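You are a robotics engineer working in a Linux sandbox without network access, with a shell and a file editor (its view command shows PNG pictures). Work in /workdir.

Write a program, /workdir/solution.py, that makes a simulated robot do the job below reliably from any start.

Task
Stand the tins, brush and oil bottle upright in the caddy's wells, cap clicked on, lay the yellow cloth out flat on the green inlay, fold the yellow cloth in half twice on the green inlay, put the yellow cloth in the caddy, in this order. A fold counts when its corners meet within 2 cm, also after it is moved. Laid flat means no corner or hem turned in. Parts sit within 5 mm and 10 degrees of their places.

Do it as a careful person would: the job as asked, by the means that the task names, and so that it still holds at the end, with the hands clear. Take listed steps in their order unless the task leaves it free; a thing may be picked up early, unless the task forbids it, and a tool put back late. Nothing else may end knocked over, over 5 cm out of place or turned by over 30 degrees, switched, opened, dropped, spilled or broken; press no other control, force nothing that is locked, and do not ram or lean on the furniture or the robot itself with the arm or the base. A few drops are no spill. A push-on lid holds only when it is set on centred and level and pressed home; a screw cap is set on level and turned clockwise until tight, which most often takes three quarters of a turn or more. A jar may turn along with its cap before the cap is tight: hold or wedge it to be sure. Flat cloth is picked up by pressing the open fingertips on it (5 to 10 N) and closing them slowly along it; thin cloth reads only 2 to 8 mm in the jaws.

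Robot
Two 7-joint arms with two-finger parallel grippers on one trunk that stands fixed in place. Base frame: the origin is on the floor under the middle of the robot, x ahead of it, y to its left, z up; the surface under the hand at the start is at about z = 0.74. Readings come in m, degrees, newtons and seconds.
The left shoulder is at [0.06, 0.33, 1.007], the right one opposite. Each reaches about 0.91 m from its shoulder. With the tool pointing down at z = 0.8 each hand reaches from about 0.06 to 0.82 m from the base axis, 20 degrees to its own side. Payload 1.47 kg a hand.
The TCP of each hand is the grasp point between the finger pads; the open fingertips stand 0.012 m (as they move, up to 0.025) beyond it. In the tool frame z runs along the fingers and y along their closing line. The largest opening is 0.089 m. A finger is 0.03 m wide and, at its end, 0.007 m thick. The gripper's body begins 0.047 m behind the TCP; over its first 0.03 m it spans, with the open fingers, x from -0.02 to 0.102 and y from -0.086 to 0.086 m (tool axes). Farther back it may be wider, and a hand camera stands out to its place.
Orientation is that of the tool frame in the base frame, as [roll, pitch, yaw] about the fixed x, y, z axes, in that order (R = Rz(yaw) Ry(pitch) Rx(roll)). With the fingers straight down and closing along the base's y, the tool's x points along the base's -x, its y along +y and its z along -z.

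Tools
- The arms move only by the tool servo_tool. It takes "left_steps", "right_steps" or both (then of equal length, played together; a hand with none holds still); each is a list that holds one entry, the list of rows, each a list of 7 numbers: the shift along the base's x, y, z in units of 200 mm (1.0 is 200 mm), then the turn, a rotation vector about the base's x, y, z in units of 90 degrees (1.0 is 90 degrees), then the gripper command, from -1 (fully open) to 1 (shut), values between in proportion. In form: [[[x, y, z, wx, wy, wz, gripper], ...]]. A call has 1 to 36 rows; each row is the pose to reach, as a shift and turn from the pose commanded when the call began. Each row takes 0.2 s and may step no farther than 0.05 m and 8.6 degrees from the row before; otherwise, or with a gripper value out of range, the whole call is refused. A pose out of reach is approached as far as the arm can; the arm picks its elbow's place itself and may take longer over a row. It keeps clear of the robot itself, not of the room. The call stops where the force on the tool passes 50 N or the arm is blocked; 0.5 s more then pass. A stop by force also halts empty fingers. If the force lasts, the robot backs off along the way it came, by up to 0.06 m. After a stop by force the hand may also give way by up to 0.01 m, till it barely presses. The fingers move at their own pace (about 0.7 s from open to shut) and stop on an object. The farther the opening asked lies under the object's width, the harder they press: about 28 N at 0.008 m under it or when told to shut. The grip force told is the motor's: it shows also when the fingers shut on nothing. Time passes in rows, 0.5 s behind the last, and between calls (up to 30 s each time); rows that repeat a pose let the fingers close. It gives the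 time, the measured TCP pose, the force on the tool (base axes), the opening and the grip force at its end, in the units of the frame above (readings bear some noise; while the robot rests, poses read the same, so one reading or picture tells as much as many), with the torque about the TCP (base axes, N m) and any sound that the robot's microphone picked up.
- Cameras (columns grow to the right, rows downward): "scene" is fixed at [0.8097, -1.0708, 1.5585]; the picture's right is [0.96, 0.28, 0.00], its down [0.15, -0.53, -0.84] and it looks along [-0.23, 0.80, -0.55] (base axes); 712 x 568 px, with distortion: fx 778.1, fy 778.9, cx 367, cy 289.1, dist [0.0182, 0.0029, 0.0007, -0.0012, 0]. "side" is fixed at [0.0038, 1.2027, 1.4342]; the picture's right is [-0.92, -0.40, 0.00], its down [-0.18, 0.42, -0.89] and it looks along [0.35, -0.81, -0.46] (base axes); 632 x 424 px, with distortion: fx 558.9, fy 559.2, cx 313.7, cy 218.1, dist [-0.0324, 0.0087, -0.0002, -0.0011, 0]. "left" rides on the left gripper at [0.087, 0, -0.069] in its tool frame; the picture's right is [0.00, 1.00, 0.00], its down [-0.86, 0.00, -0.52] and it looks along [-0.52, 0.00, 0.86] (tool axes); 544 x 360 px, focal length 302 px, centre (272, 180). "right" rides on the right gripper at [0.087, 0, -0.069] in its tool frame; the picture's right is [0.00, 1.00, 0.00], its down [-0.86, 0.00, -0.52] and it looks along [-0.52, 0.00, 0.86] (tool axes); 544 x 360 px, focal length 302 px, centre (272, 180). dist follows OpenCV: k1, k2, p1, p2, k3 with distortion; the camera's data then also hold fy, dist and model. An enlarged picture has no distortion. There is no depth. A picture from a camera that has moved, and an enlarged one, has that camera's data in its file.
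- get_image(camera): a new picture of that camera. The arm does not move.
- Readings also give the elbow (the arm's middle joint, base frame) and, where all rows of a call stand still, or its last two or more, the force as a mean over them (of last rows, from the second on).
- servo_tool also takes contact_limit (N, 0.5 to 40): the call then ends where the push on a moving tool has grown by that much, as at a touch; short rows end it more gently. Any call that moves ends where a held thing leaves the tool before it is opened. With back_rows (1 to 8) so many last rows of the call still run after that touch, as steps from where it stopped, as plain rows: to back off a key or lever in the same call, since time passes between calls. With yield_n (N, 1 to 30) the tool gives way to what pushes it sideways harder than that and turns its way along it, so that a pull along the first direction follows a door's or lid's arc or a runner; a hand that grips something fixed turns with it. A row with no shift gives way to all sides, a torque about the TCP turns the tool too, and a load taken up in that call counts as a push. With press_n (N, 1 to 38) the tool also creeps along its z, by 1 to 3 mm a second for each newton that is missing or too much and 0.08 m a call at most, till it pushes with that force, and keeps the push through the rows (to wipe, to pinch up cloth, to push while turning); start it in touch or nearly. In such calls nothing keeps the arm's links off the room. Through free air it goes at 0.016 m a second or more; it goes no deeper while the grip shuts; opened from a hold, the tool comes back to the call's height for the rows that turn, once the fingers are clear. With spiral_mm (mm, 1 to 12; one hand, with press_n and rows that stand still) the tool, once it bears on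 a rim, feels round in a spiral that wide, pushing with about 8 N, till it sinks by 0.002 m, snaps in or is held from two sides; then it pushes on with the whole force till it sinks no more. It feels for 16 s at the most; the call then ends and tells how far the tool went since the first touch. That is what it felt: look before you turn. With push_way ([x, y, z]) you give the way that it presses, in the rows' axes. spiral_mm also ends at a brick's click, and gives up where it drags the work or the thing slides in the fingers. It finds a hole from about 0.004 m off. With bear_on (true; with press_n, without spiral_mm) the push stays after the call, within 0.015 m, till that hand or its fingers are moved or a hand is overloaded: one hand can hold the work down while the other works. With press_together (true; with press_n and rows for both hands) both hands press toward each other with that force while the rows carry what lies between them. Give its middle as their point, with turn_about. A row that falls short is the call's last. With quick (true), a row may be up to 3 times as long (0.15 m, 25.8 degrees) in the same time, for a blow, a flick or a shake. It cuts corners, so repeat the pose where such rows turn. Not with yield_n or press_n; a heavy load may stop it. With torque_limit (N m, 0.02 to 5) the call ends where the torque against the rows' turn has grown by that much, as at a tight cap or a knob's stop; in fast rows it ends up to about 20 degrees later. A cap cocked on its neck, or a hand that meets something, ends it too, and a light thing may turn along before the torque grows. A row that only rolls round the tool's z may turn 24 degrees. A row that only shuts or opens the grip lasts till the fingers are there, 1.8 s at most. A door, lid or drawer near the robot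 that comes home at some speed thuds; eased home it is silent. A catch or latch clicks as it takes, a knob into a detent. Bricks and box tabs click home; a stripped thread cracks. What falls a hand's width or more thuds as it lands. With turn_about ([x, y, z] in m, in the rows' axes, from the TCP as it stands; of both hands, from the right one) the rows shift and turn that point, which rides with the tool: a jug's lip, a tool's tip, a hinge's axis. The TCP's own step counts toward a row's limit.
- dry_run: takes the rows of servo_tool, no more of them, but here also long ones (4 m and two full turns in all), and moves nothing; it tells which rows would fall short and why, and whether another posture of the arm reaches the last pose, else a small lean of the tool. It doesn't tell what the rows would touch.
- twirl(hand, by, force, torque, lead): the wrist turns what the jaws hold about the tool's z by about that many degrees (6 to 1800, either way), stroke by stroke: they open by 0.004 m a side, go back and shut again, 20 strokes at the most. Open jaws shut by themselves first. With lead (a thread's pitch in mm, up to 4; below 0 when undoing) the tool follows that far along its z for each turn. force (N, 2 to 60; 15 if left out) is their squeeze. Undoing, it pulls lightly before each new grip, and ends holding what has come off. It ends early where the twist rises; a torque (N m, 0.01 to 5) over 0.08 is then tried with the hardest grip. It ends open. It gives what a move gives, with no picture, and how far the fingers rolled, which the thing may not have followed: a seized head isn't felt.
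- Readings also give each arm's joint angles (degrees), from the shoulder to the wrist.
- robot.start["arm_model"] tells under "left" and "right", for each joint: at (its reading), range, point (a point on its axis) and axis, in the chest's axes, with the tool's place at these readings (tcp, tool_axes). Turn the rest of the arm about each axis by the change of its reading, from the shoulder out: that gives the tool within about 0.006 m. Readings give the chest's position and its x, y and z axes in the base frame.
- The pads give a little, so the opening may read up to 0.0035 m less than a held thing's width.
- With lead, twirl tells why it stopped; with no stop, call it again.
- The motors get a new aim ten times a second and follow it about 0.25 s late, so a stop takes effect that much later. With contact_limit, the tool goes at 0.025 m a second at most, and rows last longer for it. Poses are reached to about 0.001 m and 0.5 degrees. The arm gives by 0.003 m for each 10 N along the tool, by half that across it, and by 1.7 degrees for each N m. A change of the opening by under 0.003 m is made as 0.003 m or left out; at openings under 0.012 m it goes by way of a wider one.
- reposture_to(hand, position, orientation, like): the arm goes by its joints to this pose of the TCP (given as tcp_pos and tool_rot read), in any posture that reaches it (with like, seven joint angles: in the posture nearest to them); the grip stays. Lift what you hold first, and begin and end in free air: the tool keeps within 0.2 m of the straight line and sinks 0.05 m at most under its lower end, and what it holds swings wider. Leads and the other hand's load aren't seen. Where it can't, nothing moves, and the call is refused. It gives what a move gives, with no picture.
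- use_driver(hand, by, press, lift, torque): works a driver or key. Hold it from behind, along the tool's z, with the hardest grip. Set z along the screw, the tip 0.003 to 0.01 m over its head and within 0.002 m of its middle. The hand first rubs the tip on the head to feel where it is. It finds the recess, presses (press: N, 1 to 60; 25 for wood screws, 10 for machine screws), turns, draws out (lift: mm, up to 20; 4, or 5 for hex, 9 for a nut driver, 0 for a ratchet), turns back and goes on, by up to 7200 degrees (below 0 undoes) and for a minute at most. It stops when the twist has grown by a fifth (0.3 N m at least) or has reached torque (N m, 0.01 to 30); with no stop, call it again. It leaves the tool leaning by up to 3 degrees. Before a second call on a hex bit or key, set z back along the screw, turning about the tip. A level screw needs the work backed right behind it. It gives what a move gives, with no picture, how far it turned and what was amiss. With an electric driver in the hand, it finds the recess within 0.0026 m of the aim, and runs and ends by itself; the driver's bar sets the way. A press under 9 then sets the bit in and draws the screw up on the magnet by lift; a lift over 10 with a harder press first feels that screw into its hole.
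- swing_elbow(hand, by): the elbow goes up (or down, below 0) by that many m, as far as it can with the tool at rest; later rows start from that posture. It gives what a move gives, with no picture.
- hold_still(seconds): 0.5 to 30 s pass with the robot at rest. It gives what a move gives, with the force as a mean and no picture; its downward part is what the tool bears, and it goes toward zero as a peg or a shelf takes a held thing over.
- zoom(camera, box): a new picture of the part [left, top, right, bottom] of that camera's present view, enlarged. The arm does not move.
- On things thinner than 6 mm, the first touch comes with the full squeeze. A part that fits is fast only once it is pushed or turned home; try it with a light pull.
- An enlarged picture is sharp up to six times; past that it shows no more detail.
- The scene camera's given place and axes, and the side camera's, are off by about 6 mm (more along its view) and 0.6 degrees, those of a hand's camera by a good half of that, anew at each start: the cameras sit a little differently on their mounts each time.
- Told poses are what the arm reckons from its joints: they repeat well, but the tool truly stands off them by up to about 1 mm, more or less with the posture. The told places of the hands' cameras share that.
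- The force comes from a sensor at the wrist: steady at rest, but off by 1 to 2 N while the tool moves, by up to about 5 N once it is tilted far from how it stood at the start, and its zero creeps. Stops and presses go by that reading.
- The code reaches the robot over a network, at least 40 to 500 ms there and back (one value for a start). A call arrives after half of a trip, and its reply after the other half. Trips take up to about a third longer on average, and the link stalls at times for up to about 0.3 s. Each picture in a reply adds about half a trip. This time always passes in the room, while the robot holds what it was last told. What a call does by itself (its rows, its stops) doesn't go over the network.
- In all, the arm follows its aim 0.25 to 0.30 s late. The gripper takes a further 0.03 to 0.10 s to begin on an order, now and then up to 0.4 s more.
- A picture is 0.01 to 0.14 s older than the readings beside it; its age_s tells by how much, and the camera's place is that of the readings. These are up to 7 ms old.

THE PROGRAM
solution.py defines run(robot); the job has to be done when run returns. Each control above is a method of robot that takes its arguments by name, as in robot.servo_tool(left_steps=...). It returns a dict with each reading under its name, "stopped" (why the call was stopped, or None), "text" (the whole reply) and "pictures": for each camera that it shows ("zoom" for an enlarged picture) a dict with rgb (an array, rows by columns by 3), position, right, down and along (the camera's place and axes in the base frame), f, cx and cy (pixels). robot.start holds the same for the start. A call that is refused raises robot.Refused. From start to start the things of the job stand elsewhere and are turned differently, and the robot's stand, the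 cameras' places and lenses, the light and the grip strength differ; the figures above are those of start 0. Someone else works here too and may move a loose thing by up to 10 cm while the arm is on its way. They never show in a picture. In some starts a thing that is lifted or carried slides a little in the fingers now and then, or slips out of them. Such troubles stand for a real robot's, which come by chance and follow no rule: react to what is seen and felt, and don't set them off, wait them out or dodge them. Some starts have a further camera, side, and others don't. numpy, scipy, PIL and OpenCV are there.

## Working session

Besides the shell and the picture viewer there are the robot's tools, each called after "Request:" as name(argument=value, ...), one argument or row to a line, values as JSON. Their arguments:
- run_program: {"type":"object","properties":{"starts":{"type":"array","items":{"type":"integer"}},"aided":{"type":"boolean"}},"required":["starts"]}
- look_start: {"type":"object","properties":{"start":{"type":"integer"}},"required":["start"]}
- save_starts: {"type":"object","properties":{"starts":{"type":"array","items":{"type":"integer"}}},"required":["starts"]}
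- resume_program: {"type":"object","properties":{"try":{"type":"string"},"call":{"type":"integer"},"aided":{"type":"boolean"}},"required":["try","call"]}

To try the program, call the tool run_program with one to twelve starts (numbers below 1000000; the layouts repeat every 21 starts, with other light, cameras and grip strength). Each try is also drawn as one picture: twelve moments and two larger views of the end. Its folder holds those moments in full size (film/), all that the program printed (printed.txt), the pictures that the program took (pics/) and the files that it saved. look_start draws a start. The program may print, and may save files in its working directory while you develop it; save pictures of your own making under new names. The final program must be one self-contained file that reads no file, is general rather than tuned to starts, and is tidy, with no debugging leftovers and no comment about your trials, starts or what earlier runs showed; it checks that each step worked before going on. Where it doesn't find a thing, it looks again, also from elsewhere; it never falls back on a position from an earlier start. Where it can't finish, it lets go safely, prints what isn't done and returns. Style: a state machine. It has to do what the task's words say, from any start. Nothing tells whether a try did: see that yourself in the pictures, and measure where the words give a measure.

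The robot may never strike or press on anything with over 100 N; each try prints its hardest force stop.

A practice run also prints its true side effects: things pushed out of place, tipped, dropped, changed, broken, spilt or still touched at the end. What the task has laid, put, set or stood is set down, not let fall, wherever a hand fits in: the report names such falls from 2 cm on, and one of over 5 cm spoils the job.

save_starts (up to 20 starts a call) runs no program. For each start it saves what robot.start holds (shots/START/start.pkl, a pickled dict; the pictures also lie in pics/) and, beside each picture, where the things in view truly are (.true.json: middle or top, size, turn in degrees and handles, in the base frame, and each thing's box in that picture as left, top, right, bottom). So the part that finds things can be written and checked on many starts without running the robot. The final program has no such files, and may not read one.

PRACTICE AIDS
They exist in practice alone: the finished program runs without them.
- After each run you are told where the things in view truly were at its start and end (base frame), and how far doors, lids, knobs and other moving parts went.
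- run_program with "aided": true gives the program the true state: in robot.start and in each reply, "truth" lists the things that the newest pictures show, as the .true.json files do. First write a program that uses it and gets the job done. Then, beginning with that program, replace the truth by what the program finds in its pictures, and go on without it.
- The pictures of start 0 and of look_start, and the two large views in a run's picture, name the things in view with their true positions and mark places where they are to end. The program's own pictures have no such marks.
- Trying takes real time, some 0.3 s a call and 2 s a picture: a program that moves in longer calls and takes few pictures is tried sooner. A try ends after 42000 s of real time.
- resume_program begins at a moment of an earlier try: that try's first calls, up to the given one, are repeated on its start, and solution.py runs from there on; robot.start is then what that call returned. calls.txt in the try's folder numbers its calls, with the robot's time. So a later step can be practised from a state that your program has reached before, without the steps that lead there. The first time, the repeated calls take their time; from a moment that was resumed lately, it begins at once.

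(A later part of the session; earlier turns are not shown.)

```bash
cd /workdir; cat src/70_cloth.py src/75_pincher.py
```

```text
# ----------------------------------------------------------------------------
# Seeing the inlay and the cloth
# ----------------------------------------------------------------------------

LONG, SHORT = 0.412, 0.297
FARTHEST = 0.858
Corner = collections.namedtuple("Corner", "tip sides sharp")


def farthest(hand, y):
    """The greatest x at which a hand can work on the table, along the line y."""
    return SHOULDER[hand][0] + np.sqrt(FARTHEST ** 2 - (y - SHOULDER[hand][1]) ** 2)


def cloth_coloured(rgb):
    r, g, b, _ = shares(rgb)
    return (r - b > 0.22) & (r > g) & (r - g < 0.25)


class Inlay:
    """The green inlay: its corner nearest to the robot's right, and the lane on it that is free of other things."""

    def __init__(self, near, right, left, others):
        self.near, self.right, self.left, self.others = near, right, left, others

    @classmethod
    def find(cls, view, table):
        plan = Plan((0.15, -0.5), (1.1, 0.7), 0.002)
        points = plan.points(table)
        seen = view.sees(points)
        green, yellow = (view.sample(view.colours[name], points) > 0.5 for name in ("green", "yellow"))
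        found = pieces(opened(closed(green, 3), 4), 15000)
        if not found:
            return None
        edges = []
        for mask, valid in ((found[0], seen & ~yellow), (found[0].T, (seen & ~yellow).T)):
            first, lines = mask.argmax(0), np.arange(mask.shape[1])
            bordered = (first > 5) & valid[first - 5, lines]
            if bordered.sum() < 40:
                return None
            edges.append(np.percentile(first[bordered], 15) - 1.5)
        near, right = plan.place(edges)
        ahead, aside = points[..., 0] - near, points[..., 1] - right
        lane = (ahead > 0.01) & (ahead < 0.5) & (aside > SHORT) & (aside < 0.6)
        others = points[opened(lane & seen & ~found[0] & ~closed(yellow, 3), 6)]
        return cls(near, right, others[:, 1].min(initial=right + 0.6), others[::150] + 0.02 * UP)

    def middle(self, span):
        """The y along which a cloth of this width is laid: well onto the inlay, as far as the right arm reaches."""
        handy = np.sqrt((FARTHEST - 0.015) ** 2 - (self.near + LONG - SHOULDER["right"][0]) ** 2) + SHOULDER["right"][1]
        return min(np.clip(handy, self.right + 0.02, self.right + 0.05) + span / 2, (self.right + self.left) / 2)

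    def overhang(self, points):
        """How far points lie beyond the lane's near, right and left border."""
        return np.array([self.near - points[:, 0].min(), self.right - points[:, 1].min(), points[:, 1].max() - self.left])

    def clearance(self, centres, radii):
        return gap_between((centres, radii), (self.others, np.full(len(self.others), 0.02))) if len(self.others) else 1.0


class Sheet:
    """The cloth as it is seen from above: its outline on the table, and the corners of that outline."""

    def __init__(self, plan, picture, mask, whole):
        self.plan, self.picture, self.mask, self.whole = plan, picture, mask, whole
        self.area = mask.sum() * plan.cell ** 2
        self.middle = plan.place(np.argwhere(mask).mean(0))
        border = ndimage.gaussian_filter1d(plan.place(outline(mask)), 1.5, axis=0, mode="wrap")
        run = np.concatenate([[0], np.cumsum(np.linalg.norm(np.roll(border, -1, 0) - border, axis=1))])
        marks = np.arange(0, run[-1], 0.001)
        self.border = np.stack([np.interp(marks, run[:-1], c, period=run[-1]) for c in border.T], 1)

    @classmethod
    def find(cls, views, plan, level):
        """The largest yellow patch; each picture fills in what those before it do not show."""
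        picture, seen = np.zeros((*plan.shape, 3), np.uint8), np.zeros(plan.shape, bool)
        for view in views:
            laid, valid = plan.lay(view, level)
            picture[valid & ~seen] = np.clip(laid * (view.grey.mean() / view.grey), 0, 255)[valid & ~seen]
            seen |= valid
        found = pieces(opened(cloth_coloured(picture) & seen, 1), 0.006 / plan.cell ** 2)
        if not found:
            return None
        mask = ndimage.binary_fill_holes(found[0])
        return cls(plan, picture, mask, not (mask & ~ndimage.binary_erosion(seen, iterations=5)).any())

    def corners(self):
        """The outline's outward bends; `sharp` (0 to 1) tells how much each is like one of the cloth's own."""
        border, found = self.border, []
        back, on = np.roll(border, 18, 0) - border, np.roll(border, -18, 0) - border
        cosine = (back * on).sum(1) / np.linalg.norm(back, axis=1) / np.linalg.norm(on, axis=1)
        outer = self.plan.value(self.mask, border + (back + on) / 3) > 0.5
        peaks = (cosine == ndimage.maximum_filter1d(cosine, 25, mode="wrap")) & (cosine > -0.88) & outer
        for k in np.flatnonzero(peaks):
            runs = [border[(k + s * np.arange(5, 27)) % len(border)] for s in (-1, 1)]
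            sides = np.array([unit(run[11:].mean(0) - run[:11].mean(0)) for run in runs])
            normals = np.array([across(side) for side in sides])
            feet = np.array([run.mean(0) for run in runs])
            tip = np.linalg.lstsq(normals, (normals * feet).sum(1), rcond=None)[0]
            angle = np.degrees(np.arccos(np.clip(sides[0] @ sides[1], -1, 1)))
            blunt = np.linalg.norm(border - tip, axis=1).min()
            sharp = ramp(angle, 120, 100) * ramp(angle, 20, 70) * ramp(blunt, 0.009, 0.004)
            found.append(Corner(tip if blunt < 0.004 else border[k], sides, float(sharp)))
        return found

    def box(self):
        """The corners of the smallest rectangle round the outline: near right, near left, far left, far right."""
        points = cv2.boxPoints(cv2.minAreaRect((1000 * self.border).astype(np.float32))) / 1000
        return np.array(sorted(points, key=lambda p: (225 + 45 - azimuth(p - points.mean(0))) % 360), float)

    def quad(self):
        """Like the box, but with each side laid along the outline."""
        sides = []
        for a, b in zip(self.box, np.roll(self.box, -1, 0)):
            share = (self.border - a) @ (b - a) / norm(b - a) ** 2
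            depth = np.abs((self.border - a) @ across(unit(b - a)))
            points = self.border[(np.abs(share - 0.5) < 0.43) & (depth < 0.045)]
            if len(points) < 500 * norm(b - a):
                return self.box
            fit = cv2.fitLine((1000 * points).astype(np.float32), cv2.DIST_HUBER, 1.5, 0.01, 0.001).ravel()
            sides.append((*across(fit[:2]), across(fit[:2]) @ fit[2:] / 1000))
        return np.array([np.linalg.solve(pair[:, :2], pair[:, 2]) for pair in np.stack([np.roll(sides, 1, 0), sides], 1)])

    def point(self, ahead, aside):
        """A point by its shares of the way from the near side to the far one, and from the right to the left."""
        return np.array([(1 - ahead) * (1 - aside), (1 - ahead) * aside, ahead * aside, ahead * (1 - aside)]) @ self.quad

    def length(self, aside=0.5):
        return norm(self.point(1, aside) - self.point(0, aside))

    def width(self, ahead=0.5):
        return norm(self.point(ahead, 1) - self.point(ahead, 0))

    def off_outline(self, xy):
        return float(np.linalg.norm(self.border - xy, axis=1).min())

    @property
    def nearly_open(self):
        return self.area > max(0.76 * LONG * SHORT, 0.93 * self.length() * self.width())

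    def shortfalls(self):
        """How much is missing of the whole cloth at the places (ahead, aside) of its far end, sides and corners."""
        length, width = (LONG, SHORT) if self.length() > self.width() else (SHORT, LONG)
        missing = {(1, aside): length - self.length(aside) for aside in (0.2, 0.8)}
        missing.update({(ahead, aside): width - self.width(ahead) for ahead in (0.3, 0.7) for aside in (0, 1)})
        missing.update({place: self.off_outline(self.point(*place)) - 0.002 for place in itertools.product((0, 1), (0, 1))})
        return missing

    @property
    def flat(self):
        return self.area > 0.97 * LONG * SHORT and max(self.shortfalls().values()) < 0.009

    def misfit(self, folds):
        """How far apart the corners are after one or two folds, by how much larger than due the cloth looks."""
        length, width = LONG / 2 + 0.003, SHORT if folds == 1 else SHORT / 2 + 0.003
        along = 2 * max(abs(self.length(aside) - length) for aside in (0.1, 0.9))
        aside = folds * max(abs(self.width(ahead) - width) for ahead in (0.1, 0.9))
        return np.hypot(along, aside) + (self.area < 0.93 * length * width)


# ----------------------------------------------------------------------------
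# Looking at the cloth, pinching it and letting it go
# ----------------------------------------------------------------------------

# Where the cloth is pinched, the azimuth along which the jaws had best close, and from how wide.
Pinch = collections.namedtuple("Pinch", "point way opening")
DOWN = [0, 0, -1]
P = dict(w=0.046, a=0.015, b=0.012, slide=0.04, h=0.003, wf=0.044, w2=0.07, af=0.018, press2=10, off1=-0.002, off2=0.0, gain=0.9, even=0.15, n=9, press1=7)  #DBG


def pinching(pinch, level, face, lean):
    """The pose whose fingertips rest on both sides of the pinch's point."""
    q = pose((0, 0, 0), face, lean, pinch.opening)
    heel = -PAD * np.clip(lean / 8, -1, 1)
    q[:3] = at(pinch.point, level) - axes(q) @ [heel, 0, tip_length(pinch.opening)]
    q[:2] -= 0.008 * np.clip(lean / 15, -1, 1) * heading(face)
    return q


def resting(hand, q, level, by=(0.0, 0.0), opening=0.0):
    """The pose with its tips shifted, and its lowest point at a level."""
    q = moved(by_tip(hand, at(tip_of(q)[:2] + by, level + 0.003), q[3], q[4:6]), opening=opening)
    return moved(q, UP * (level - lowest(q)))


class Hold:
    """The poses in which both hands have the cloth, to be carried about as one."""

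    def __init__(self, poses, table):
        self.poses, self.table = poses, table
        left, right = (tip_of(poses[h])[:2] for h in HANDS)
        self.middle, self.span, self.line = (left + right) / 2, norm(left - right), 90 + wrap(azimuth(left - right) - 90)

    def at(self, xy, height, line=90.0):
        """The poses with their middle over xy, and the left hand at the azimuth `line` from the right one."""
        turn = line - self.line
        spin, half = turning(np.radians(turn) * UP), heading(line) * self.span / 2
        return {h: by_tip(h, at(xy + SIDE[h] * half, self.table + height), q[3] + turn, (spin @ at(q[4:6], 0))[:2])
                for h, q in self.poses.items()}

    def lifting(self, xy, height):
        """The stations that lift the cloth and turn it on the way to xy, till the hands stand abreast."""
        first = min(height, 0.15)
        return [self.at(self.middle + share * (xy - self.middle), first + share * (height - first),
                        self.line + share * (90 - self.line)) for share in np.linspace(0, 1, 6)]


class Pincher:
    def __init__(self, scout):
        self.scout, self.arms, self.eyes, self.room = scout, scout.arms, scout.eyes, scout.room
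        self.inlay = None

    def overview(self, xy):
        view = self.scout.view_of("left", at(xy, self.room.table), 0.48, (0, -8, -16, -24), (0,))
        if view is None:
            raise Trouble("the left hand cannot look at the inlay")
        return view

    def find_inlay(self):
        for x, y in ((-0.09, 0.3), (-0.15, 0.2), (0.0, 0.35)):
            self.inlay = Inlay.find(self.overview(self.room.caddy.top[:2] + (x, y)), self.room.table)
            if self.inlay:
                log('   inlay', self.inlay.near, self.inlay.right, self.inlay.left, len(self.inlay.others), self.room.caddy.top, self.room.caddy.yaw, self.eyes.correction['left'].tolist())  #DBG
                return
        raise Trouble("the inlay was not found")

    def look(self):
        """The cloth as it lies now, from as many places as it takes to see all of it."""
        inlay, level = self.inlay, self.room.table + 0.002
        plan = Plan((inlay.near - 0.1, inlay.right - 0.3), (inlay.near + 0.62, inlay.right + 0.6), 0.001)
        spots = np.array([(0.17, 0.18), (0.05, 0.18), (0.3, 0.18), (0.2, -0.02), (0.2, 0.38)]) + (inlay.near, inlay.right)
        self.scout.travel({"left": viewing(at(spots[0], level), 0.48), "right": Scout.PARKED["right"]})
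        views = []
        for spot in spots:
            views.append(self.overview(spot))
            sheet = Sheet.find(views, plan, level)
            if sheet and sheet.whole:
                break
        if sheet is None:
            raise Trouble("the cloth was not found")
        if len(views) == 1:
            low, high = sheet.border.min(0) - 0.015, sheet.border.max(0) + 0.015
            views.insert(0, self.eyes.zoom("left", views[0], np.array([at(low, level), at(high, level)])))
            sheet = Sheet.find(views, plan, level) or sheet
        logsheet(self, sheet, views)  #DBG
        return sheet

    def trails(self):
        """Whether the scene camera shows cloth at the table's edge."""
        inlay, view = self.inlay, self.eyes.look("scene")
        strip = Plan((inlay.near - 0.05, inlay.right - 0.02), (inlay.near + 0.005, inlay.left + 0.02), 0.004)
        return cloth_coloured(strip.lay(view, self.room.table)[0] * (view.grey.mean() / view.grey)).sum() > 12

    def stances(self, hand, pinch, turn=0.0, offs=(0,)):
        """Poses for a pinch with their costs, cheapest first; the hand has to be free to turn on by `turn`."""
        found, out = [], outward(hand, pinch.point)
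        for off, side in itertools.product(offs, (90, -90)):
            face = out + wrap(pinch.way + off + side - out)
            for lean in (0, 6, -6, 12, -12, 18, 24, 30, 36, 42, 48):
                q = pinching(pinch, self.room.table, face, lean)
                if abs(face - out) < 160 and abs(face + turn - out) < 155 and in_reach(hand, q):
                    centres, radii = hand_spheres(moved(q, 0.004 * UP))
                    if min(self.room.clearance(centres, radii), self.inlay.clearance(centres, radii)) > 0.0035:
                        found.append((abs(off) / 25 + abs(lean) / 20 + abs(face + turn / 2 - out) / 300, q))
        return sorted(found, key=lambda f: f[0])[:30]

    def holds_for(self, pinches, xy, height, offs=(0,)):
        """The handiest holds at two pinches, {hand: pinch}, that can be lifted to over xy: [(cost, hold)]."""
        turn = wrap(90 - azimuth(pinches["left"].point - pinches["right"].point))
        options = [[(cost, q, arm_spheres(h, q)) for cost, q in self.stances(h, pinches[h], turn, offs)] for h in HANDS]
        found = []
        for (a, left, first), (b, right, second) in sorted(itertools.product(*options), key=lambda o: o[0][0] + o[1][0])[:150]:
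            hold = Hold({"left": left, "right": right}, self.room.table)
            gap = gap_between(first, second)
            if gap > 0.015 and all(abs(left[3] - h.poses["left"][3]) + abs(right[3] - h.poses["right"][3]) > 40 for _, h in found):
                gap = min([gap] + [arms_gap(*poses.values()) for poses in hold.lifting(xy, height)])
                found += [(a + b + 20 * max(0, 0.04 - gap), hold)] * (gap > 0.01)
            if len(found) == 3:
                break
        return found

    def approach(self, poses, onward=()):
        """Brings the hands to just over poses, each from its own side, if the arms can go there and onward."""
        over = {h: moved(q, 0.03 * UP) for h, q in poses.items()}
        aside = {h: drawn_in(h, moved(q, (-0.04, 0.1 * SIDE[h], 0.1))) for h, q in over.items()}
        for via in (None, aside):
            way = self.scout.way_to(over, via=via)
            apart = len(poses) == 1 or all(arms_gap(station["left"], station["right"]) > 0.012 for station in way)
            if apart and self.arms.can_follow(by_hand(way + [poses, *onward])):
                self.arms.go(by_hand(way))
                return True
        return False

    def load(self, hand):
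        """The force on a hand, and the torque about its fingertips."""
        q, force = self.arms.pose(hand), self.arms.force(hand)
        return np.array([force, self.arms.read(hand, "ft_torque") - np.cross(tip_of(q) - q[:3], force)])

    def press(self, poses, force):
        """Comes down from just over poses and presses on the cloth, rocking each hand until both of its
        fingertips bear alike. Returns the reading that stands for the force."""
        arms = self.arms
        arms.go({h: [moved(q, 0.013 * UP)] for h, q in poses.items()}, step=0.012)
        idle = {h: self.load(h) for h in poses}
        reading = float(np.clip(force + np.mean([load[0, 2] for load in idle.values()]), 2, 30))
        rock = {h: np.zeros(7) for h in poses}
        arms.move({h: [moved(q, 0.005 * UP)] for h, q in poses.items()})
        for _ in range(7):
            arms.move({h: [arms.pose(h) + rock[h]] * 4 for h in poses}, press_n=reading, push_way=DOWN)
            even = True
            for h, q in poses.items():
                push, torque = self.load(h) - idle[h]
                line, lever = unit(axes(q)[:2, 1]), q[6] / 2 + 0.0035
                uneven = across(torque) @ line / (force * lever)
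                rock[h][4:6] = line * np.clip(uneven, -1, 1) * P['gain']
                even &= push[2] > 0.6 * force and (abs(uneven) < P['even'] or q[6] == 0)
                log('   press', h, round(push[2], 1), round(uneven, 2), arms.pose(h)[4:6].round(2))  #DBG
            if even:
                break
        return reading

    def holds(self, hand):
        return 0.0012 < self.arms.width(hand) < 0.02 and self.arms.opening[hand] < 0.001

    def pinch(self, poses, force, drift=np.zeros(3), lift=0.025):
        """Presses the open fingertips on the cloth, shuts them slowly and lifts it a little."""
        arms = self.arms
        reading = self.press(poses, force)
        arms.move({h: [moved(arms.pose(h), share * drift, opening=q[6] * (1 - share)) for share in (*np.linspace(0, 1, P['n']), 1, 1)]
                   for h, q in poses.items()}, press_n=reading, push_way=DOWN)
        arms.move({h: [arms.pose(h)] * 3 for h in poses}, press_n=3, push_way=DOWN)
        arms.move({h: [moved(arms.pose(h), share * lift * UP) for share in (0.4, 1)] for h in poses})
        log('   PINCH', force, [arms.width(h) for h in poses], [q[3:].round(3).tolist() for q in poses.values()])  #DBG
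        return all(self.holds(h) for h in poses)

    def carry(self, stations, **options):
        self.arms.go(by_hand(stations), **options)
        if not all(self.holds(h) for h in stations[0]):
            raise Trouble("the cloth has slipped out")

    def lowered(self, poses, height):
        return {h: resting(h, q, self.room.table + height) for h, q in poses.items()}

    def let_go(self, hands, level, stroke=(0.0, 0.0)):
        """Opens the jaws, strokes the pinched bit down with their tips at a level, and lifts them."""
        arms, ways = self.arms, {}
        for h in hands:
            q = arms.pose(h)
            way = [resting(h, q, level, share * np.array(stroke), 0.02) for share in (0.33, 0.67, 1)]
            ways[h] = way + [moved(way[-1], 0.05 * UP)]
        arms.move({h: [moved(arms.pose(h), opening=0.014)] for h in hands})
        arms.move(ways)

    def set_down(self, hands=HANDS):
        """Lowers what the hands hold onto the inlay, where they are, and lets go."""
        self.arms.move(by_hand([self.lowered({h: self.arms.pose(h) for h in hands}, 0.012)]), step=0.02, contact_limit=8)
        self.let_go(hands, min(lowest(self.arms.pose(h)) for h in hands))

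    def bring_back(self):
        """Draws cloth that one hand or both still hold over the inlay and sets it down there."""
        arms, inlay = self.arms, self.inlay
        hands = [h for h in HANDS if self.holds(h)]
        if hands:
            if len(hands) == 1:
                self.scout.park(*(h for h in HANDS if h not in hands))
            middle = np.mean([tip_of(arms.pose(h)) for h in hands], axis=0)
            spot = np.array([inlay.near + 0.28, inlay.middle(SHORT), self.room.table + 0.09])
            lift = UP * max(0, spot[2] - middle[2])
            arms.move({h: [by_tip(h, tip_of(arms.pose(h)) + by, arms.pose(h)[3], arms.pose(h)[4:6]) for by in (lift, spot - middle)]
                       for h in hands}, step=0.03)
            self.set_down(hands)
```

```bash
cd /workdir; cat src/80_folder.py src/90_job.py
```

```text
# ----------------------------------------------------------------------------
# Spreading, smoothing and folding the cloth, and putting it away
# ----------------------------------------------------------------------------

class Folder(Pincher):
    OFFS = (0, 15, -15, 30, -30, 45, -45, 60, -60, 75, -75)
    HIGH = 0.44

    def __init__(self, scout):
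        super().__init__(scout)
        self.missed = []

    # Spreading

    @staticmethod
    def corner_pinch(corner, toward):
        """A pinch in a corner that closes square to its side that leads toward another corner."""
        inward = unit(corner.sides.sum(0))
        along, other = sorted(corner.sides, key=lambda side: -side @ unit(toward - corner.tip))
        if corner.sharp > 0.4 and abs(along @ other) < 0.35:
            return Pinch(corner.tip + P['a'] * along + P['b'] * other, azimuth(across(along)), P['w'])
        return Pinch(corner.tip + 0.022 * inward, azimuth(inward), 0.046)

    def corner_pairs(self, sheet):
        """Corners for the left and the right hand, best the cloth's own that end a short side: [(score, a, b)]."""
        options = []
        corners = [c for c in sheet.corners if c.tip[0] > self.inlay.near - 0.02]
        for a, b in itertools.permutations(corners, 2):
            span, line = norm(a.tip - b.tip), unit(a.tip - b.tip)
            if span > 0.12 and abs(wrap(90 - azimuth(line))) < 115:
                between = b.tip + np.linspace(0.15, 0.85, 8)[:, None] * span * line
                edge = ramp(np.mean([sheet.off_outline(p) for p in between]), 0.018, 0.008) * max(a.sharp, b.sharp)
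                ahead = ramp(-(sheet.middle - a.tip) @ across(line), 0.0, 0.05) * ramp(line[1], 0.3, 0.8)
                score = (1.5 * (a.sharp + b.sharp) + 5 * min(span, 0.3) - 2 * (span > LONG + 0.025)
                         + edge * (1.5 + 1.5 * ahead + 2.5 * ramp(abs(span - 0.285), 0.07, 0.035))
                         - sum(0.8 for p in self.missed for c in (a, b) if norm(p - c.tip) < 0.04))
                options.append((score, a, b))
        return sorted(options, key=lambda o: -o[0])

    def take_corners(self, sheet, xy):
        """Pinches the cloth at the best two corners that can be reached and lifted; None if it isn't held."""
        pairs, options = self.corner_pairs(sheet), []
        for score, a, b in pairs[:30]:
            if len(options) < 8:
                pinches = {"left": self.corner_pinch(a, b.tip), "right": self.corner_pinch(b, a.tip)}
                options += [(score - 0.4 * cost, hold, a, b) for cost, hold in self.holds_for(pinches, xy, self.HIGH, self.OFFS)]
        for score, hold, a, b in sorted(options, key=lambda o: -o[0]):
            if self.approach(hold.poses, hold.lifting(xy, self.HIGH)):
                log('   choose', round(score, 2), round(pairs[0][0], 2), round(hold.line), [(c.tip.round(3).tolist(), round(c.sharp, 2)) for c in (a, b)])  #DBG
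                self.missed += [a.tip, b.tip]
                if self.pinch(hold.poses, 7):
                    return hold
                self.missed = self.missed[:-2] + [c.tip for h, c in zip(HANDS, (a, b)) if not self.holds(h)]
                self.set_down()
                return None
        self.fetch(sheet)
        return None

    def fetch(self, sheet):
        """Draws the cloth toward the near middle of the lane with one hand, so that other corners come in reach."""
        inlay = self.inlay
        goal = np.array([inlay.near + 0.15, inlay.middle(SHORT)])
        inner = sheet.border[::25] + 0.03 * np.array([unit(sheet.middle - p) for p in sheet.border[::25]])
        spots = [p for p in inner if p[0] > inlay.near + 0.01 and all(norm(p - other) > 0.04 for other in self.missed)]
        by = goal - sheet.middle if norm(goal - sheet.middle) > 0.05 else np.array([0.1, 0.0])
        for spot, hand in itertools.product(sorted(spots, key=lambda p: -p @ by)[:12], HANDS):
            for _, q in self.stances(hand, Pinch(spot, azimuth(by), 0.05), 0, self.OFFS)[:1]:
                end = np.maximum(spot + by, (inlay.near + 0.04, inlay.right + 0.04))
                there = {hand: by_tip(hand, at(end, self.room.table + 0.06), q[3], q[4:6])}
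                self.scout.park(*HANDS)
                if self.approach({hand: q}, [there]):
                    self.missed.append(spot)
                    if self.pinch({hand: q}, 9, lift=0.05):
                        self.carry([there], step=0.03)
                    return self.set_down([hand])
        raise Trouble("no part of the cloth can be reached")

    def spread(self, sheet):
        """Lifts the cloth by two corners, pulls it taut and draws it over the table's edge onto the inlay."""
        arms, inlay, table = self.arms, self.inlay, self.room.table
        aloft = np.array([inlay.near + 0.06, inlay.middle(SHORT)])
        hold = self.take_corners(sheet, aloft)
        if hold is None:
            return
        self.carry(hold.lifting(aloft, self.HIGH))
        arms.move({h: [moved(arms.pose(h), (0, SIDE[h] * max(0.02, 0.48 - hold.span) / 2, 0))] for h in HANDS},
                  step=0.02, contact_limit=3)
        hold = Hold({h: arms.pose(h) for h in HANDS}, table)
        log('   TAUT', round(hold.span, 4), arms.force('left'), arms.force('right'))  #DBG
        whole_length = sheet.nearly_open and abs(hold.span - 0.265) < 0.035
        hold.span = min(hold.span - 0.005, inlay.left - inlay.right - 0.04)
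        y = inlay.middle(hold.span + 0.03)
        limit = min(farthest(h, y + SIDE[h] * hold.span / 2) for h in HANDS) - 0.025
        last = min(inlay.near + LONG - 0.012, limit)
        end = last if whole_length else inlay.near + 0.23

        def over(x, height):
            return hold.at(np.array([x, y]), height)

        before, low = inlay.near - 0.06, 0.3 if whole_length else 0.16
        self.carry([over(aloft[0], self.HIGH), over(before, self.HIGH)] + [over(before, low)] * 3)
        self.carry([over(before + share * (end - before), height)
                    for share, height in ((0.35, 0.6 * low), (0.75, 0.045), (0.95, 0.025))], step=0.03)
        while end < last and self.trails():
            end = min(end + 0.06, last)
            self.carry([over(end - 0.015, 0.025)], step=0.02)
        self.carry([self.lowered(over(end, 0.0), 0.004)], step=0.02)
        logcloth2(self, 'laid')  #DBG
        self.let_go(HANDS, table + P['h'], (min(P['slide'], limit + 0.03 - end), 0))
        self.missed = []

    # Smoothing

    def sweep(self, sheet, place):
        """Holds the cloth down with one hand and rubs outward over a place of its border with the other,
        which rolls out a hem or corner that is turned up there."""
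        arms, table = self.arms, self.room.table
        target = sheet.point(*place)
        way = unit(target - sheet.middle)
        hand, other = HANDS if way[1] > 0 else HANDS[::-1]
        beyond_border = np.clip(sheet.shortfalls()[place], 0.012, 0.04)
        pins = self.stances(other, Pinch(sheet.middle - 0.09 * way, azimuth(way), 0.0), 0, self.OFFS)
        for reach in (beyond_border, beyond_border / 2, 0.0):
            ends = self.stances(hand, Pinch(target + reach * way, azimuth(way) + 90, 0.045), 0, self.OFFS[:5])
            for (_, end), (_, pin) in sorted(itertools.product(ends[:6], pins), key=lambda o: o[0][0] + o[1][0])[:40]:
                start = moved(end, at(-(reach + beyond_border + 0.025) * way, 0))
                poses = {h: start if h == hand else pin for h in HANDS}
                if arms_gap(*poses.values()) > 0.03 and self.approach(poses, [{**poses, hand: end}]):
                    log('   SWEEP', place, hand, end.round(3).tolist(), pin.round(3).tolist())  #DBG
                    self.press({other: pin}, 10, bear_on=True)
                    self.press({hand: start}, 4)
                    arms.move({hand: [moved(end, z=arms.pose(hand)[2])]}, step=0.012, press_n=4, push_way=DOWN)
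                    arms.shift(hand, 0.04 * UP)
                    arms.shift(other, 0.04 * UP)
                    return

    def settle(self, sheet):
        """Presses the two far corners down, and draws the cloth by them till all of it is on the inlay."""
        arms, table = self.arms, self.room.table
        near, right, left = self.inlay.overhang(sheet.border)
        spots = {h: sheet.border[np.argmax(sheet.border @ (1, SIDE[h]))] - (0.011, 0.014 * SIDE[h]) for h in HANDS}
        room_ahead = min(farthest(h, spot[1]) - spot[0] for h, spot in spots.items())
        by = np.array([min(0.07 if near > 0.018 else max(near + 0.006, 0.004), room_ahead + 0.006),
                       max(right + 0.004, 0) - max(left + 0.004, 0)])
        ends = {h: resting(h, by_tip(h, at(spots[h] + by, table), 90 * SIDE[h]), table) for h in HANDS}
        poses = {h: moved(q, at(-by, 0)) for h, q in ends.items()}
        log('   SETTLE', by.round(4), [q.round(3).tolist() for q in ends.values()])  #DBG
        if by[0] >= 0 and self.approach(poses, [ends]):
            self.press(poses, 6)
            arms.move({h: [moved(ends[h], z=arms.pose(h)[2])] for h in HANDS}, step=0.006, press_n=6, push_way=DOWN)
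            arms.move({h: [moved(arms.pose(h), 0.04 * UP)] for h in HANDS})

    # Folding

    def fold(self, left, right, opening, force, hang, steer):
        """Pinches up the cloth at both ends of a line, so that its halves hang together, and draws them
        over the table's edge onto the inlay; with `steer`, on round a bend until the fold faces the caddy."""
        inlay, line = self.inlay, unit(left - right)
        y = inlay.right + 0.27 if steer else inlay.middle(SHORT)
        before, low = np.array([inlay.near - 0.06, y]), max(hang - 0.06, 0.06)
        pinches = {"left": Pinch(left - P['af'] * line, azimuth(across(line)), opening),
                   "right": Pinch(right + P['af'] * line, azimuth(across(line)), opening)}
        hold = next((hold for _, hold in self.holds_for(pinches, before, hang + 0.03)
                     if self.approach(hold.poses, hold.lifting(before, hang + 0.03))), None)
        if hold is None:
            raise Trouble("the line to be folded along cannot be reached")
        log('   FOLD line', round(hold.line, 1), hold.middle.round(4), round(hold.span, 4))  #DBG
        if not self.pinch(hold.poses, force):
            return self.set_down()
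        logcloth2(self, 'pinched')  #DBG
        self.carry([hold.at(hold.middle, hang + 0.03, hold.line)] + hold.lifting(before, hang + 0.03)[1:]
                   + [hold.at(before, low)] * 3, step=0.025)
        over = inlay.near - 0.02 + hang
        way = [hold.at(np.array([inlay.near + 0.2 * hang, y]), 0.6 * low), hold.at(np.array([over, y]), 0.025)]
        if steer:
            radius = 0.1
            centre = np.array([over + 0.03, y - radius])
            way += [hold.at(centre + radius * heading(line), 0.02, line) for line in range(90, -1, -15)]
            last = hold.at(np.array([self.room.caddy.tray()[0], np.clip(0, inlay.right + 0.06, inlay.right + 0.09)]), 0.015, 0)
        else:
            last = hold.at(np.array([over + 0.05, y]), 0.015)
        self.carry(way + [last, self.lowered(last, 0.008)], step=0.02)
        self.let_go(HANDS, self.room.table + 0.012, (0, -0.02) if steer else (0.02, 0))

    def fold_first(self, sheet):
        ends = [sheet.point(0, aside) + unit(sheet.point(1, aside) - sheet.point(0, aside))
                * ((LONG + sheet.length(aside)) / 4 - P['off1']) for aside in (1, 0)]
        self.fold(*ends, P['wf'], P['press1'], (LONG - P['wf']) / 2, False)

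    def fold_second(self, sheet):
        near, far = sheet.point(0, 0.5), sheet.point(1, 0.5)
        aside = P['off2'] * across(unit(far - near))
        self.fold(far + aside, near + aside, P['w2'], P['press2'], (SHORT - P['w2']) / 2, True)

    # Putting it away

    def stow(self, sheet):
        """Takes the folded cloth by the middle of its spine and draws it over the caddy's side into the tray."""
        caddy, table = self.room.caddy, self.room.table
        spine = sheet.point(0.5, 0)
        way = unit(sheet.point(0.5, 1) - spine)
        turn = wrap(caddy.yaw + 90 - azimuth(way))
        self.scout.park("left")
        for _, q in self.stances("right", Pinch(spine + 0.0125 * way, azimuth(way), 0.045), turn)[:6]:
            lean = (turning(np.radians(turn) * UP) @ at(q[4:6], 0))[:2]
            stations = [{"right": by_tip("right", at(caddy.point(0, y), table + height), q[3] + turn, lean)}
                        for y, height in ((0.16, 0.07), (0.06, 0.07), (0.0, 0.06), (-0.025, 0.025), (-0.028, 0.016))]
            if self.approach({"right": q}, stations):
                if not self.pinch({"right": q}, 12, at(way * q[6] / 2, 0), 0.012):
                    return self.set_down(["right"])
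                self.carry(stations, step=0.015)
                return self.let_go(["right"], caddy.tray()[2] + 0.01)
        raise Trouble("the folded cloth cannot be reached")

    def in_tray(self):
        """The cloth as it is seen in the caddy, if all of it lies in the tray."""
        caddy = self.room.caddy
        view = self.scout.view_of("right", caddy.tray(), 0.36)
        if view is None:
            raise Trouble("the right hand cannot look into the tray")
        plan = Plan(caddy.top[:2] - 0.25, caddy.top[:2] + 0.3, 0.001)
        sheet = Sheet.find([view], plan, caddy.tray()[2] + 0.004)
        logsheet(self, sheet, [view], 'tray')  #DBG
        inner = sheet and sheet.middle + 0.95 * (sheet.border - sheet.middle)
        return sheet if sheet and sheet.whole and all(caddy.over_tray(at(p, 0)) for p in inner[::10]) else None


# ----------------------------------------------------------------------------
# The job, as a state machine: each state does one step, checks it and names the next state
# ----------------------------------------------------------------------------

class Job:
    SETBACKS, ROUNDS, MISFIT = 7, 30, 0.04

    def __init__(self, robot):
        self.arms, self.room = Arms(robot), Room()
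        self.scout = Scout(self.arms, Eyes(self.arms), self.room)
        self.stower, self.folder = Stower(self.scout), Folder(self.scout)
        self.setbacks = collections.Counter()
        self.part = self.held = self.sheet = None
        self.clicked = self.settled = self.done = False
        self.folds = self.rounds = 0
        self.swept = []

    def run(self):
        state = self.get_ready
        while state:
            log('=====', state.__name__, self.part and self.part.name, _N[0])  #DBG
            try:
                state = state()
            except Trouble as trouble:
                state = self.recover(trouble)

    def recover(self, trouble):
        """Empties the hands and takes the job up again by looking, unless this step has failed too often."""
        print(f"Setback: {trouble}")
        log('TROUBLE', trouble)  #DBG
        self.setbacks[self.part] += 1
        try:
            if self.stower.holds():
                self.stower.put_back()
            elif self.stower.route:
                self.stower.let_go()
            elif self.folder.inlay:
                self.folder.bring_back()
        except Trouble as more:
            print(f"Setback: {more}")
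        if self.setbacks[self.part] > self.SETBACKS:
            return None
        if self.room.caddy is None:
            return self.get_ready
        if self.part:
            return self.search_part
        return self.look_at_cloth if self.folder.inlay else self.find_inlay

    def get_ready(self):
        self.scout.travel({"left": Scout.PARKED["left"], "right": viewing((0.5, -0.27, self.room.table), 0.48, 90)})
        self.scout.measure_caddy()
        return self.next_part

    # The tins, the brush, the bottle and its cap

    def next_part(self):
        self.part = next((shape for shape in PARTS if shape not in self.room.stowed), None)
        if self.part is None:
            return self.find_inlay
        return self.locate_part if self.part in self.room.places else self.search_part

    def search_part(self):
        self.stower.survey(self.part)
        return self.locate_part

    def locate_part(self):
        if not self.stower.locate(self.part):
            raise Trouble(f"the {self.part.name} or a thing near it is not where it was seen")
        (centre, axis), goal = self.room.places[self.part], self.room.goal(self.part)
        return self.check_part if norm(centre - goal[0]) < 0.004 and axis[2] > 0.98 else self.take_part

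    def take_part(self):
        self.stower.plan(self.part)
        self.held = self.stower.pick(self.part)
        return self.carry_part

    def carry_part(self):
        self.stower.carry(self.part)
        self.held = self.stower.regard_held(self.part, self.held)
        return self.put_part

    def put_part(self):
        goal = self.stower.route.goal
        self.stower.put(self.part, self.held, goal)
        return self.locate_part if self.room.caddy.over_tray(goal[0]) else self.check_part

    def check_part(self):
        if not self.stower.is_home(self.part):
            raise Trouble(f"the {self.part.name} does not stand in its place")
        if self.part is CAP and not self.clicked:
            return self.click_cap
        self.room.stowed.append(self.part)
        return self.next_part

    def click_cap(self):
        self.clicked = self.stower.press_cap()
        if not self.clicked:
            raise Trouble("the cap was not heard to click")
        return self.check_part

    # The cloth

    def find_inlay(self):
        self.scout.park("right")
        self.scout.calibrate_left()
        self.folder.find_inlay()
        return self.look_at_cloth

    def look_at_cloth(self):
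        """Checks the last step on the cloth, and goes back as far as is needed if it did not work."""
        sheet = self.sheet = self.folder.look()
        while self.folds and sheet.misfit(self.folds) > self.MISFIT:
            self.folds -= 1
        if self.folds:
            return self.fold_cloth if self.folds == 1 else self.stow_cloth
        overhang = self.folder.inlay.overhang(sheet.border)
        if not self.settled and (sheet.flat or overhang[0] > 0.018):
            return self.settle_cloth
        if sheet.flat and sheet.length() > sheet.width() and overhang.max() < 0.008:
            return self.fold_cloth
        return self.sweep_cloth if self.place_to_sweep() else self.spread_cloth

    def place_to_sweep(self):
        missing = self.sheet.shortfalls() if self.sheet.nearly_open and len(self.swept) < 4 else {}
        places = [p for p in missing if missing[p] > 0.009 and p not in self.swept]
        return max(places, key=lambda p: missing[p] + 0.01 * p[0], default=None)

    def spread_cloth(self):
        self.rounds += 1
        if self.rounds > self.ROUNDS:
            return None
        self.swept, self.settled = [], False
        self.folder.spread(self.sheet)
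        return self.look_at_cloth

    def sweep_cloth(self):
        self.swept.append(self.place_to_sweep())
        self.settled = False
        self.folder.sweep(self.sheet, self.swept[-1])
        return self.look_at_cloth

    def settle_cloth(self):
        self.settled = True
        self.folder.settle(self.sheet)
        return self.look_at_cloth

    def fold_cloth(self):
        self.folds += 1
        (self.folder.fold_first if self.folds == 1 else self.folder.fold_second)(self.sheet)
        return self.look_at_cloth

    def stow_cloth(self):
        self.folder.stow(self.sheet)
        sheet = self.folder.in_tray()
        self.done = sheet is not None and sheet.misfit(2) < self.MISFIT
        return None if self.done else self.look_at_cloth


def run(robot):
    truth0(robot)  #DBG
    Job(robot).run()
```

```bash
cd /workdir; cat dev/lab0.py dev/lab1.py dev/m5.py dev/m7.py dev/debug.py
```

```text
def variant():
    k=int(open('/workdir/dev/variant.txt').read()); open('/workdir/dev/variant.txt','w').write(str(k+1)); print('variant',k); return k
def lab(robot,caddy,inlay,left=None):
    truth0(robot); J=Job(robot)
    J.room.set_caddy(Caddy(caddy[:3],caddy[3])); J.room.table=caddy[2]-0.026
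    J.folder.inlay=Inlay(*inlay,np.zeros((0,3)))
    if left is not None: J.scout.eyes.correction['left']=np.array(left)
    return J,J.arms,J.folder
def corners(A,tag=''):
    A.call('zoom',camera='scene',box=[150,100,550,500]); c=np.array(TRUTH['yellow cloth']['own_corners'])
    d=np.linalg.norm(c[:,None]-c[None],axis=2)
    print(tag,(c*1000).round().astype(int).tolist(),'max',round(d.max()*1000),'w',[A.width(h) for h in HANDS]); return c
def logtips(self,tag): corners(self.arms,'  '+tag)
SETUPS={9:((0.54847,-0.27049,0.76515,0.274),(0.307,-0.129,0.294),[0.000112,-0.002063,0.003723,0.001051,-0.003527,0.000135]),
12:((0.59794,-0.31955,0.76724,-0.157),(0.357,-0.179,0.244),[-0.00145,0.002901,-0.003085,-0.006192,-0.000514,-0.001439]),
19:((0.64809,-0.1721,0.76537,0.01),(0.409,-0.031,0.392),[0.000491,0.000964,-0.003186,-0.003722,-0.003355,-0.003009]),
3:((0.64752,-0.32052,0.76429,0.256),(0.407,-0.179,0.242),[0.001617,0.00257,-0.003782,-0.003549,-0.000385,-0.007011]),
5:((0.6981,-0.3192,0.7654,-0.04),(0.457,-0.179,0.244),[-3.92e-03,3.06e-04,1.989e-03,-2.107e-03,-3e-05,2.891e-03]),
1:((0.6473,-0.1691,0.7665,0.25),(0.405,-0.029,0.396),[0.00064734,0.0013339,-0.00509462,-0.00711329,-0.00166853,-0.0012139])}
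def job():
    k=int(open('/workdir/dev/variant.txt').read()); open('/workdir/dev/variant.txt','w').write(str(k+1))
    return eval(open('/workdir/dev/jobs.txt').read().strip().split('\n')[k])
def tilted(poses,lean):
    return {h:by_tip(h,tip_of(q),q[3],q[4:6]+(lean,0)) for h,q in poses.items()}
def fold_second(self, sheet):
    near, far = sheet.point(0, 0.5), sheet.point(1, 0.5); inlay=self.inlay; line=unit(far-near); w=P['w2']; A=self.arms
    pinches = {"left": Pinch(far - P['af'] * line, azimuth(across(line)), w), "right": Pinch(near + P['af'] * line, azimuth(across(line)), w)}
    hang=(SHORT-w)/2; x=self.room.caddy.tray()[0]
    y=inlay.right+0.29; before=np.array([inlay.near-P['out'],y]); top=P.get('top',0.16)
    hold=next(h for _,h in self.holds_for(pinches,before+(0.05,0),top) if self.approach(h.poses))
    self.pinch(hold.poses,P['press2']); logcloth2(self,'pinched')
    self.carry([hold.at(hold.middle, top, hold.line)] + hold.lifting(before+(0.08,0), top)[1:],step=0.025)
    if P.get('dry'):
        for yy in (0.1,0.17,0.25):
            s=''
            for lean in (0,-15,-30):
                for xx in (0.26,0.24,0.22,0.2,0.18,0.16):
                    if not A.can_follow(by_hand([tilted(hold.at(np.array([xx,yy]),z),lean) for z in (top,0.06)])): break
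                s+=f' lean {lean} fails at {xx}'
            log('REL',yy,s)
    L=P['lean']
    self.carry([tilted(hold.at(before,top),L)]*2,step=0.025); logcloth2(self,'hung')
    low=0.05
    self.carry([tilted(hold.at(before,low),L)]*2,step=0.025)
    over = inlay.near - 0.02 + hang
    self.carry([tilted(hold.at(np.array([inlay.near + 0.01, y]), P.get('mid',0.036)),L/2), hold.at(np.array([over, y]), 0.025),hold.at(np.array([over+0.045, y]), 0.02)],step=0.02); logcloth2(self,'straight')
    R=0.165; centre=np.array([x-R,y-R])
    way=[hold.at(centre+R*heading(a)+0.07*heading(a-90),0.02,a) for a in range(90,-1,-10)]
    self.carry(way+[self.lowered(way[-1],0.008)],step=0.02)
    self.let_go(HANDS,self.room.table+0.012,(0,-0.02))
Folder.fold_second=fold_second
def run(robot):
    v=job(); P.update(v); log('JOB',v)
    J,A,F=lab(robot,*SETUPS[v['s']])
    for step in v['do']:
        sheet=F.look()
        {'1':F.fold_first,'2':F.fold_second,'s':F.stow,'r':F.spread}[step](sheet)
    if step=='s': log('tray',F.in_tray() is not None)
    else: F.look()
exec(open('/workdir/dev/m5.py').read().split('def run')[0])
def skew(sheet):
    q=sheet.quad; return (q[2]+q[3]-q[0]-q[1])@unit(q[1]-q[0]+q[2]-q[3])/2
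def square(self,sheet,pull):
    arms, table = self.arms, self.room.table; du=skew(sheet); i=P.get('inset',0.06)
    if pull is None:
        if abs(du)<0.002: return log('SQUARE',round(du*1000,1),'skip')
        pull=0.0055+abs(du)/1.1
    spots={'left':sheet.point(1-i,1-i),'right':sheet.point(i,i)} if du<0 else {'left':sheet.point(i,1-i),'right':sheet.point(1-i,i)}
    way=unit(spots['left']-spots['right'])
    ends={h:resting(h,by_tip(h,at(spots[h]+SIDE[h]*way*pull/2,table),outward(h,spots[h])+wrap(azimuth(way)-outward(h,spots[h]),180)),table) for h in HANDS}
    poses={h:moved(q,at(-SIDE[h]*way*pull/2,0)) for h,q in ends.items()}
    assert self.approach(poses, [ends])
    r=self.press(poses, P.get('qf',7)); f0=[arms.force(h) for h in HANDS]
    arms.move({h: [moved(arms.pose(h),at(SIDE[h]*way*pull/2,0))]*2 for h in HANDS}, step=0.002, press_n=r, push_way=DOWN)
    log('SQUARE',round(du*1000,1),round(pull,4),[float(round((arms.force(h)-f)[:2]@way,1)) for h,f in zip(HANDS,f0)])
    arms.move({h: [moved(arms.pose(h), 0.04 * UP)] for h in HANDS})
P.update(out=0.09,lean=-15)
def run(robot):
    v=job(); P.update(v); log('JOB',v)
    J,A,F=lab(robot,*SETUPS[v['s']]); pulls=list(v.get('pulls',[]))
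    for step in v['do']:
        sheet=F.look()
        {'1':F.fold_first,'2':F.fold_second,'s':F.stow,'r':F.spread,'q':lambda s:square(F,s,pulls.pop(0) if pulls else None)}[step](sheet)
    if step=='s': log('tray',F.in_tray() is not None)
    else: F.look()

# ---- development only
import time as _time, pickle as _pickle
_LOG=open('log.txt','w')
def log(*a):
    print(*a,file=_LOG); _LOG.flush()
_call0=Arms.call
_N=[0]; _T0=_time.time(); TRUTH={}
def _call(self,name,**k):
    t=_time.time()
    try: r=_call0(self,name,**k)
    except Trouble as e:
        log('REFUSED',e); raise
    _N[0]+=1
    s=f'#{_N[0]} {name} t={r.get("time_s")} real{_time.time()-t:.0f}'
    if name=='servo_tool':
        s+=' '+str({a:b for a,b in k.items() if 'steps' not in a} or '')
        for h in HANDS:
            if h+'_steps' in k:
                s+=f' n{len(k[h+"_steps"][0])} {h[0].upper()}{np.round(self.pose(h)[:3],4).tolist()}{np.round(self.pose(h)[3:6]).astype(int).tolist()} F{r[h+"_wrist_force"]} w{r[h+"_width"]} g{r[h+"_finger_force"]}'
        extra=[l for l in r['text'].split('\n') if not l.startswith(('time_s','left_','right_','chest','left joints','right joints'))]
        if extra: s+=' | '+' '.join(extra)[:200]
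    elif name=='dry_run': s+=' '+r['text'][:400]
    else: s+=' '+str(k)
    if r.get('truth'):
        for x in r['truth']:
            TRUTH[x['name']+('T' if 'top' in x else '')]=x
    log(s)
    return r
Arms.call=_call
for _x in []: pass
def truth0(robot):
    for x in robot.start.get('truth',[]): TRUTH[x['name']+('T' if 'top' in x else '')]=x
def logcloth(tag=''):
    if 'yellow cloth' not in TRUTH: return None
    t=TRUTH['yellow cloth']; c=np.array(t['own_corners'])
    log('   CLOTH',tag,t['own_corners'],t['lies_open'],t['top_z'],'sides',np.round(np.linalg.norm(c-np.roll(c,-1,0),axis=1),3))
    return c

NAMES={POLISH:'polish tin',WAX:'wax tin',BOTTLE:'oil bottle',CAP:'black bottle cap',BRUSH:'dusting brush'}
def logtruth(shape,place):
    t=TRUTH.get(NAMES[shape])
    if t: log('      vs truth',np.round((place[0]-t['centre'])*1000,1),'truth',t['centre'],t['yaw'],t['tilt'])
_K=[0]
def keep(tag,*things):
    _pickle.dump((things,TRUTH.get('yellow cloth')),open(f'k{_K[0]:02d}_{tag}.pkl','wb')); log('   kept',_K[0],tag); _K[0]+=1
def bare(v):
    return {k:x for k,x in v.__dict__.items() if k not in ('tones','colours','clear')}
def logsheet(F,S,views,tag='look'):
    keep(tag,[bare(v) for v in views],(F.inlay.near,F.inlay.right-0.33*(tag=='tray')))
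    if S is None: return
    o=np.array([F.inlay.near,F.inlay.right]); t=TRUTH.get('yellow cloth'); s=''
    if t:
        c=np.array(t['own_corners']); d=np.linalg.norm(c[:,None]-c[None],axis=2)
        s=f" | open {t['lies_open']} c {((c-[*o,0.741])*1000).round().astype(int).tolist()} pairs {[round(1000*d[i,j]) for i,j in ((0,3),(1,2),(0,1),(2,3),(0,2),(1,3))]}"
    log(f"   SHEET k{_K[0]-1} area {S.area/LONG/SHORT:.3f} L {[round(1000*S.length(a)) for a in (0.1,0.9)]} W {[round(1000*S.width(a)) for a in (0.1,0.9)]} short {[round(v*1000) for v in S.shortfalls().values()] if S.nearly_open else ''} over {(F.inlay.overhang(S.border)*1000).round().astype(int).tolist()}"+s)
def logcloth2(F,tag):
    if 'yellow cloth' not in TRUTH: return
    F.arms.call('get_image',camera='scene'); o=np.array([F.inlay.near,F.inlay.right,0.741])
    log('   ',tag,((np.array(TRUTH['yellow cloth']['own_corners'])-o)*1000).round().astype(int).tolist(),'tips',[((tip_of(F.arms.pose(h))-o)*1000).round().astype(int).tolist() for h in HANDS])
```

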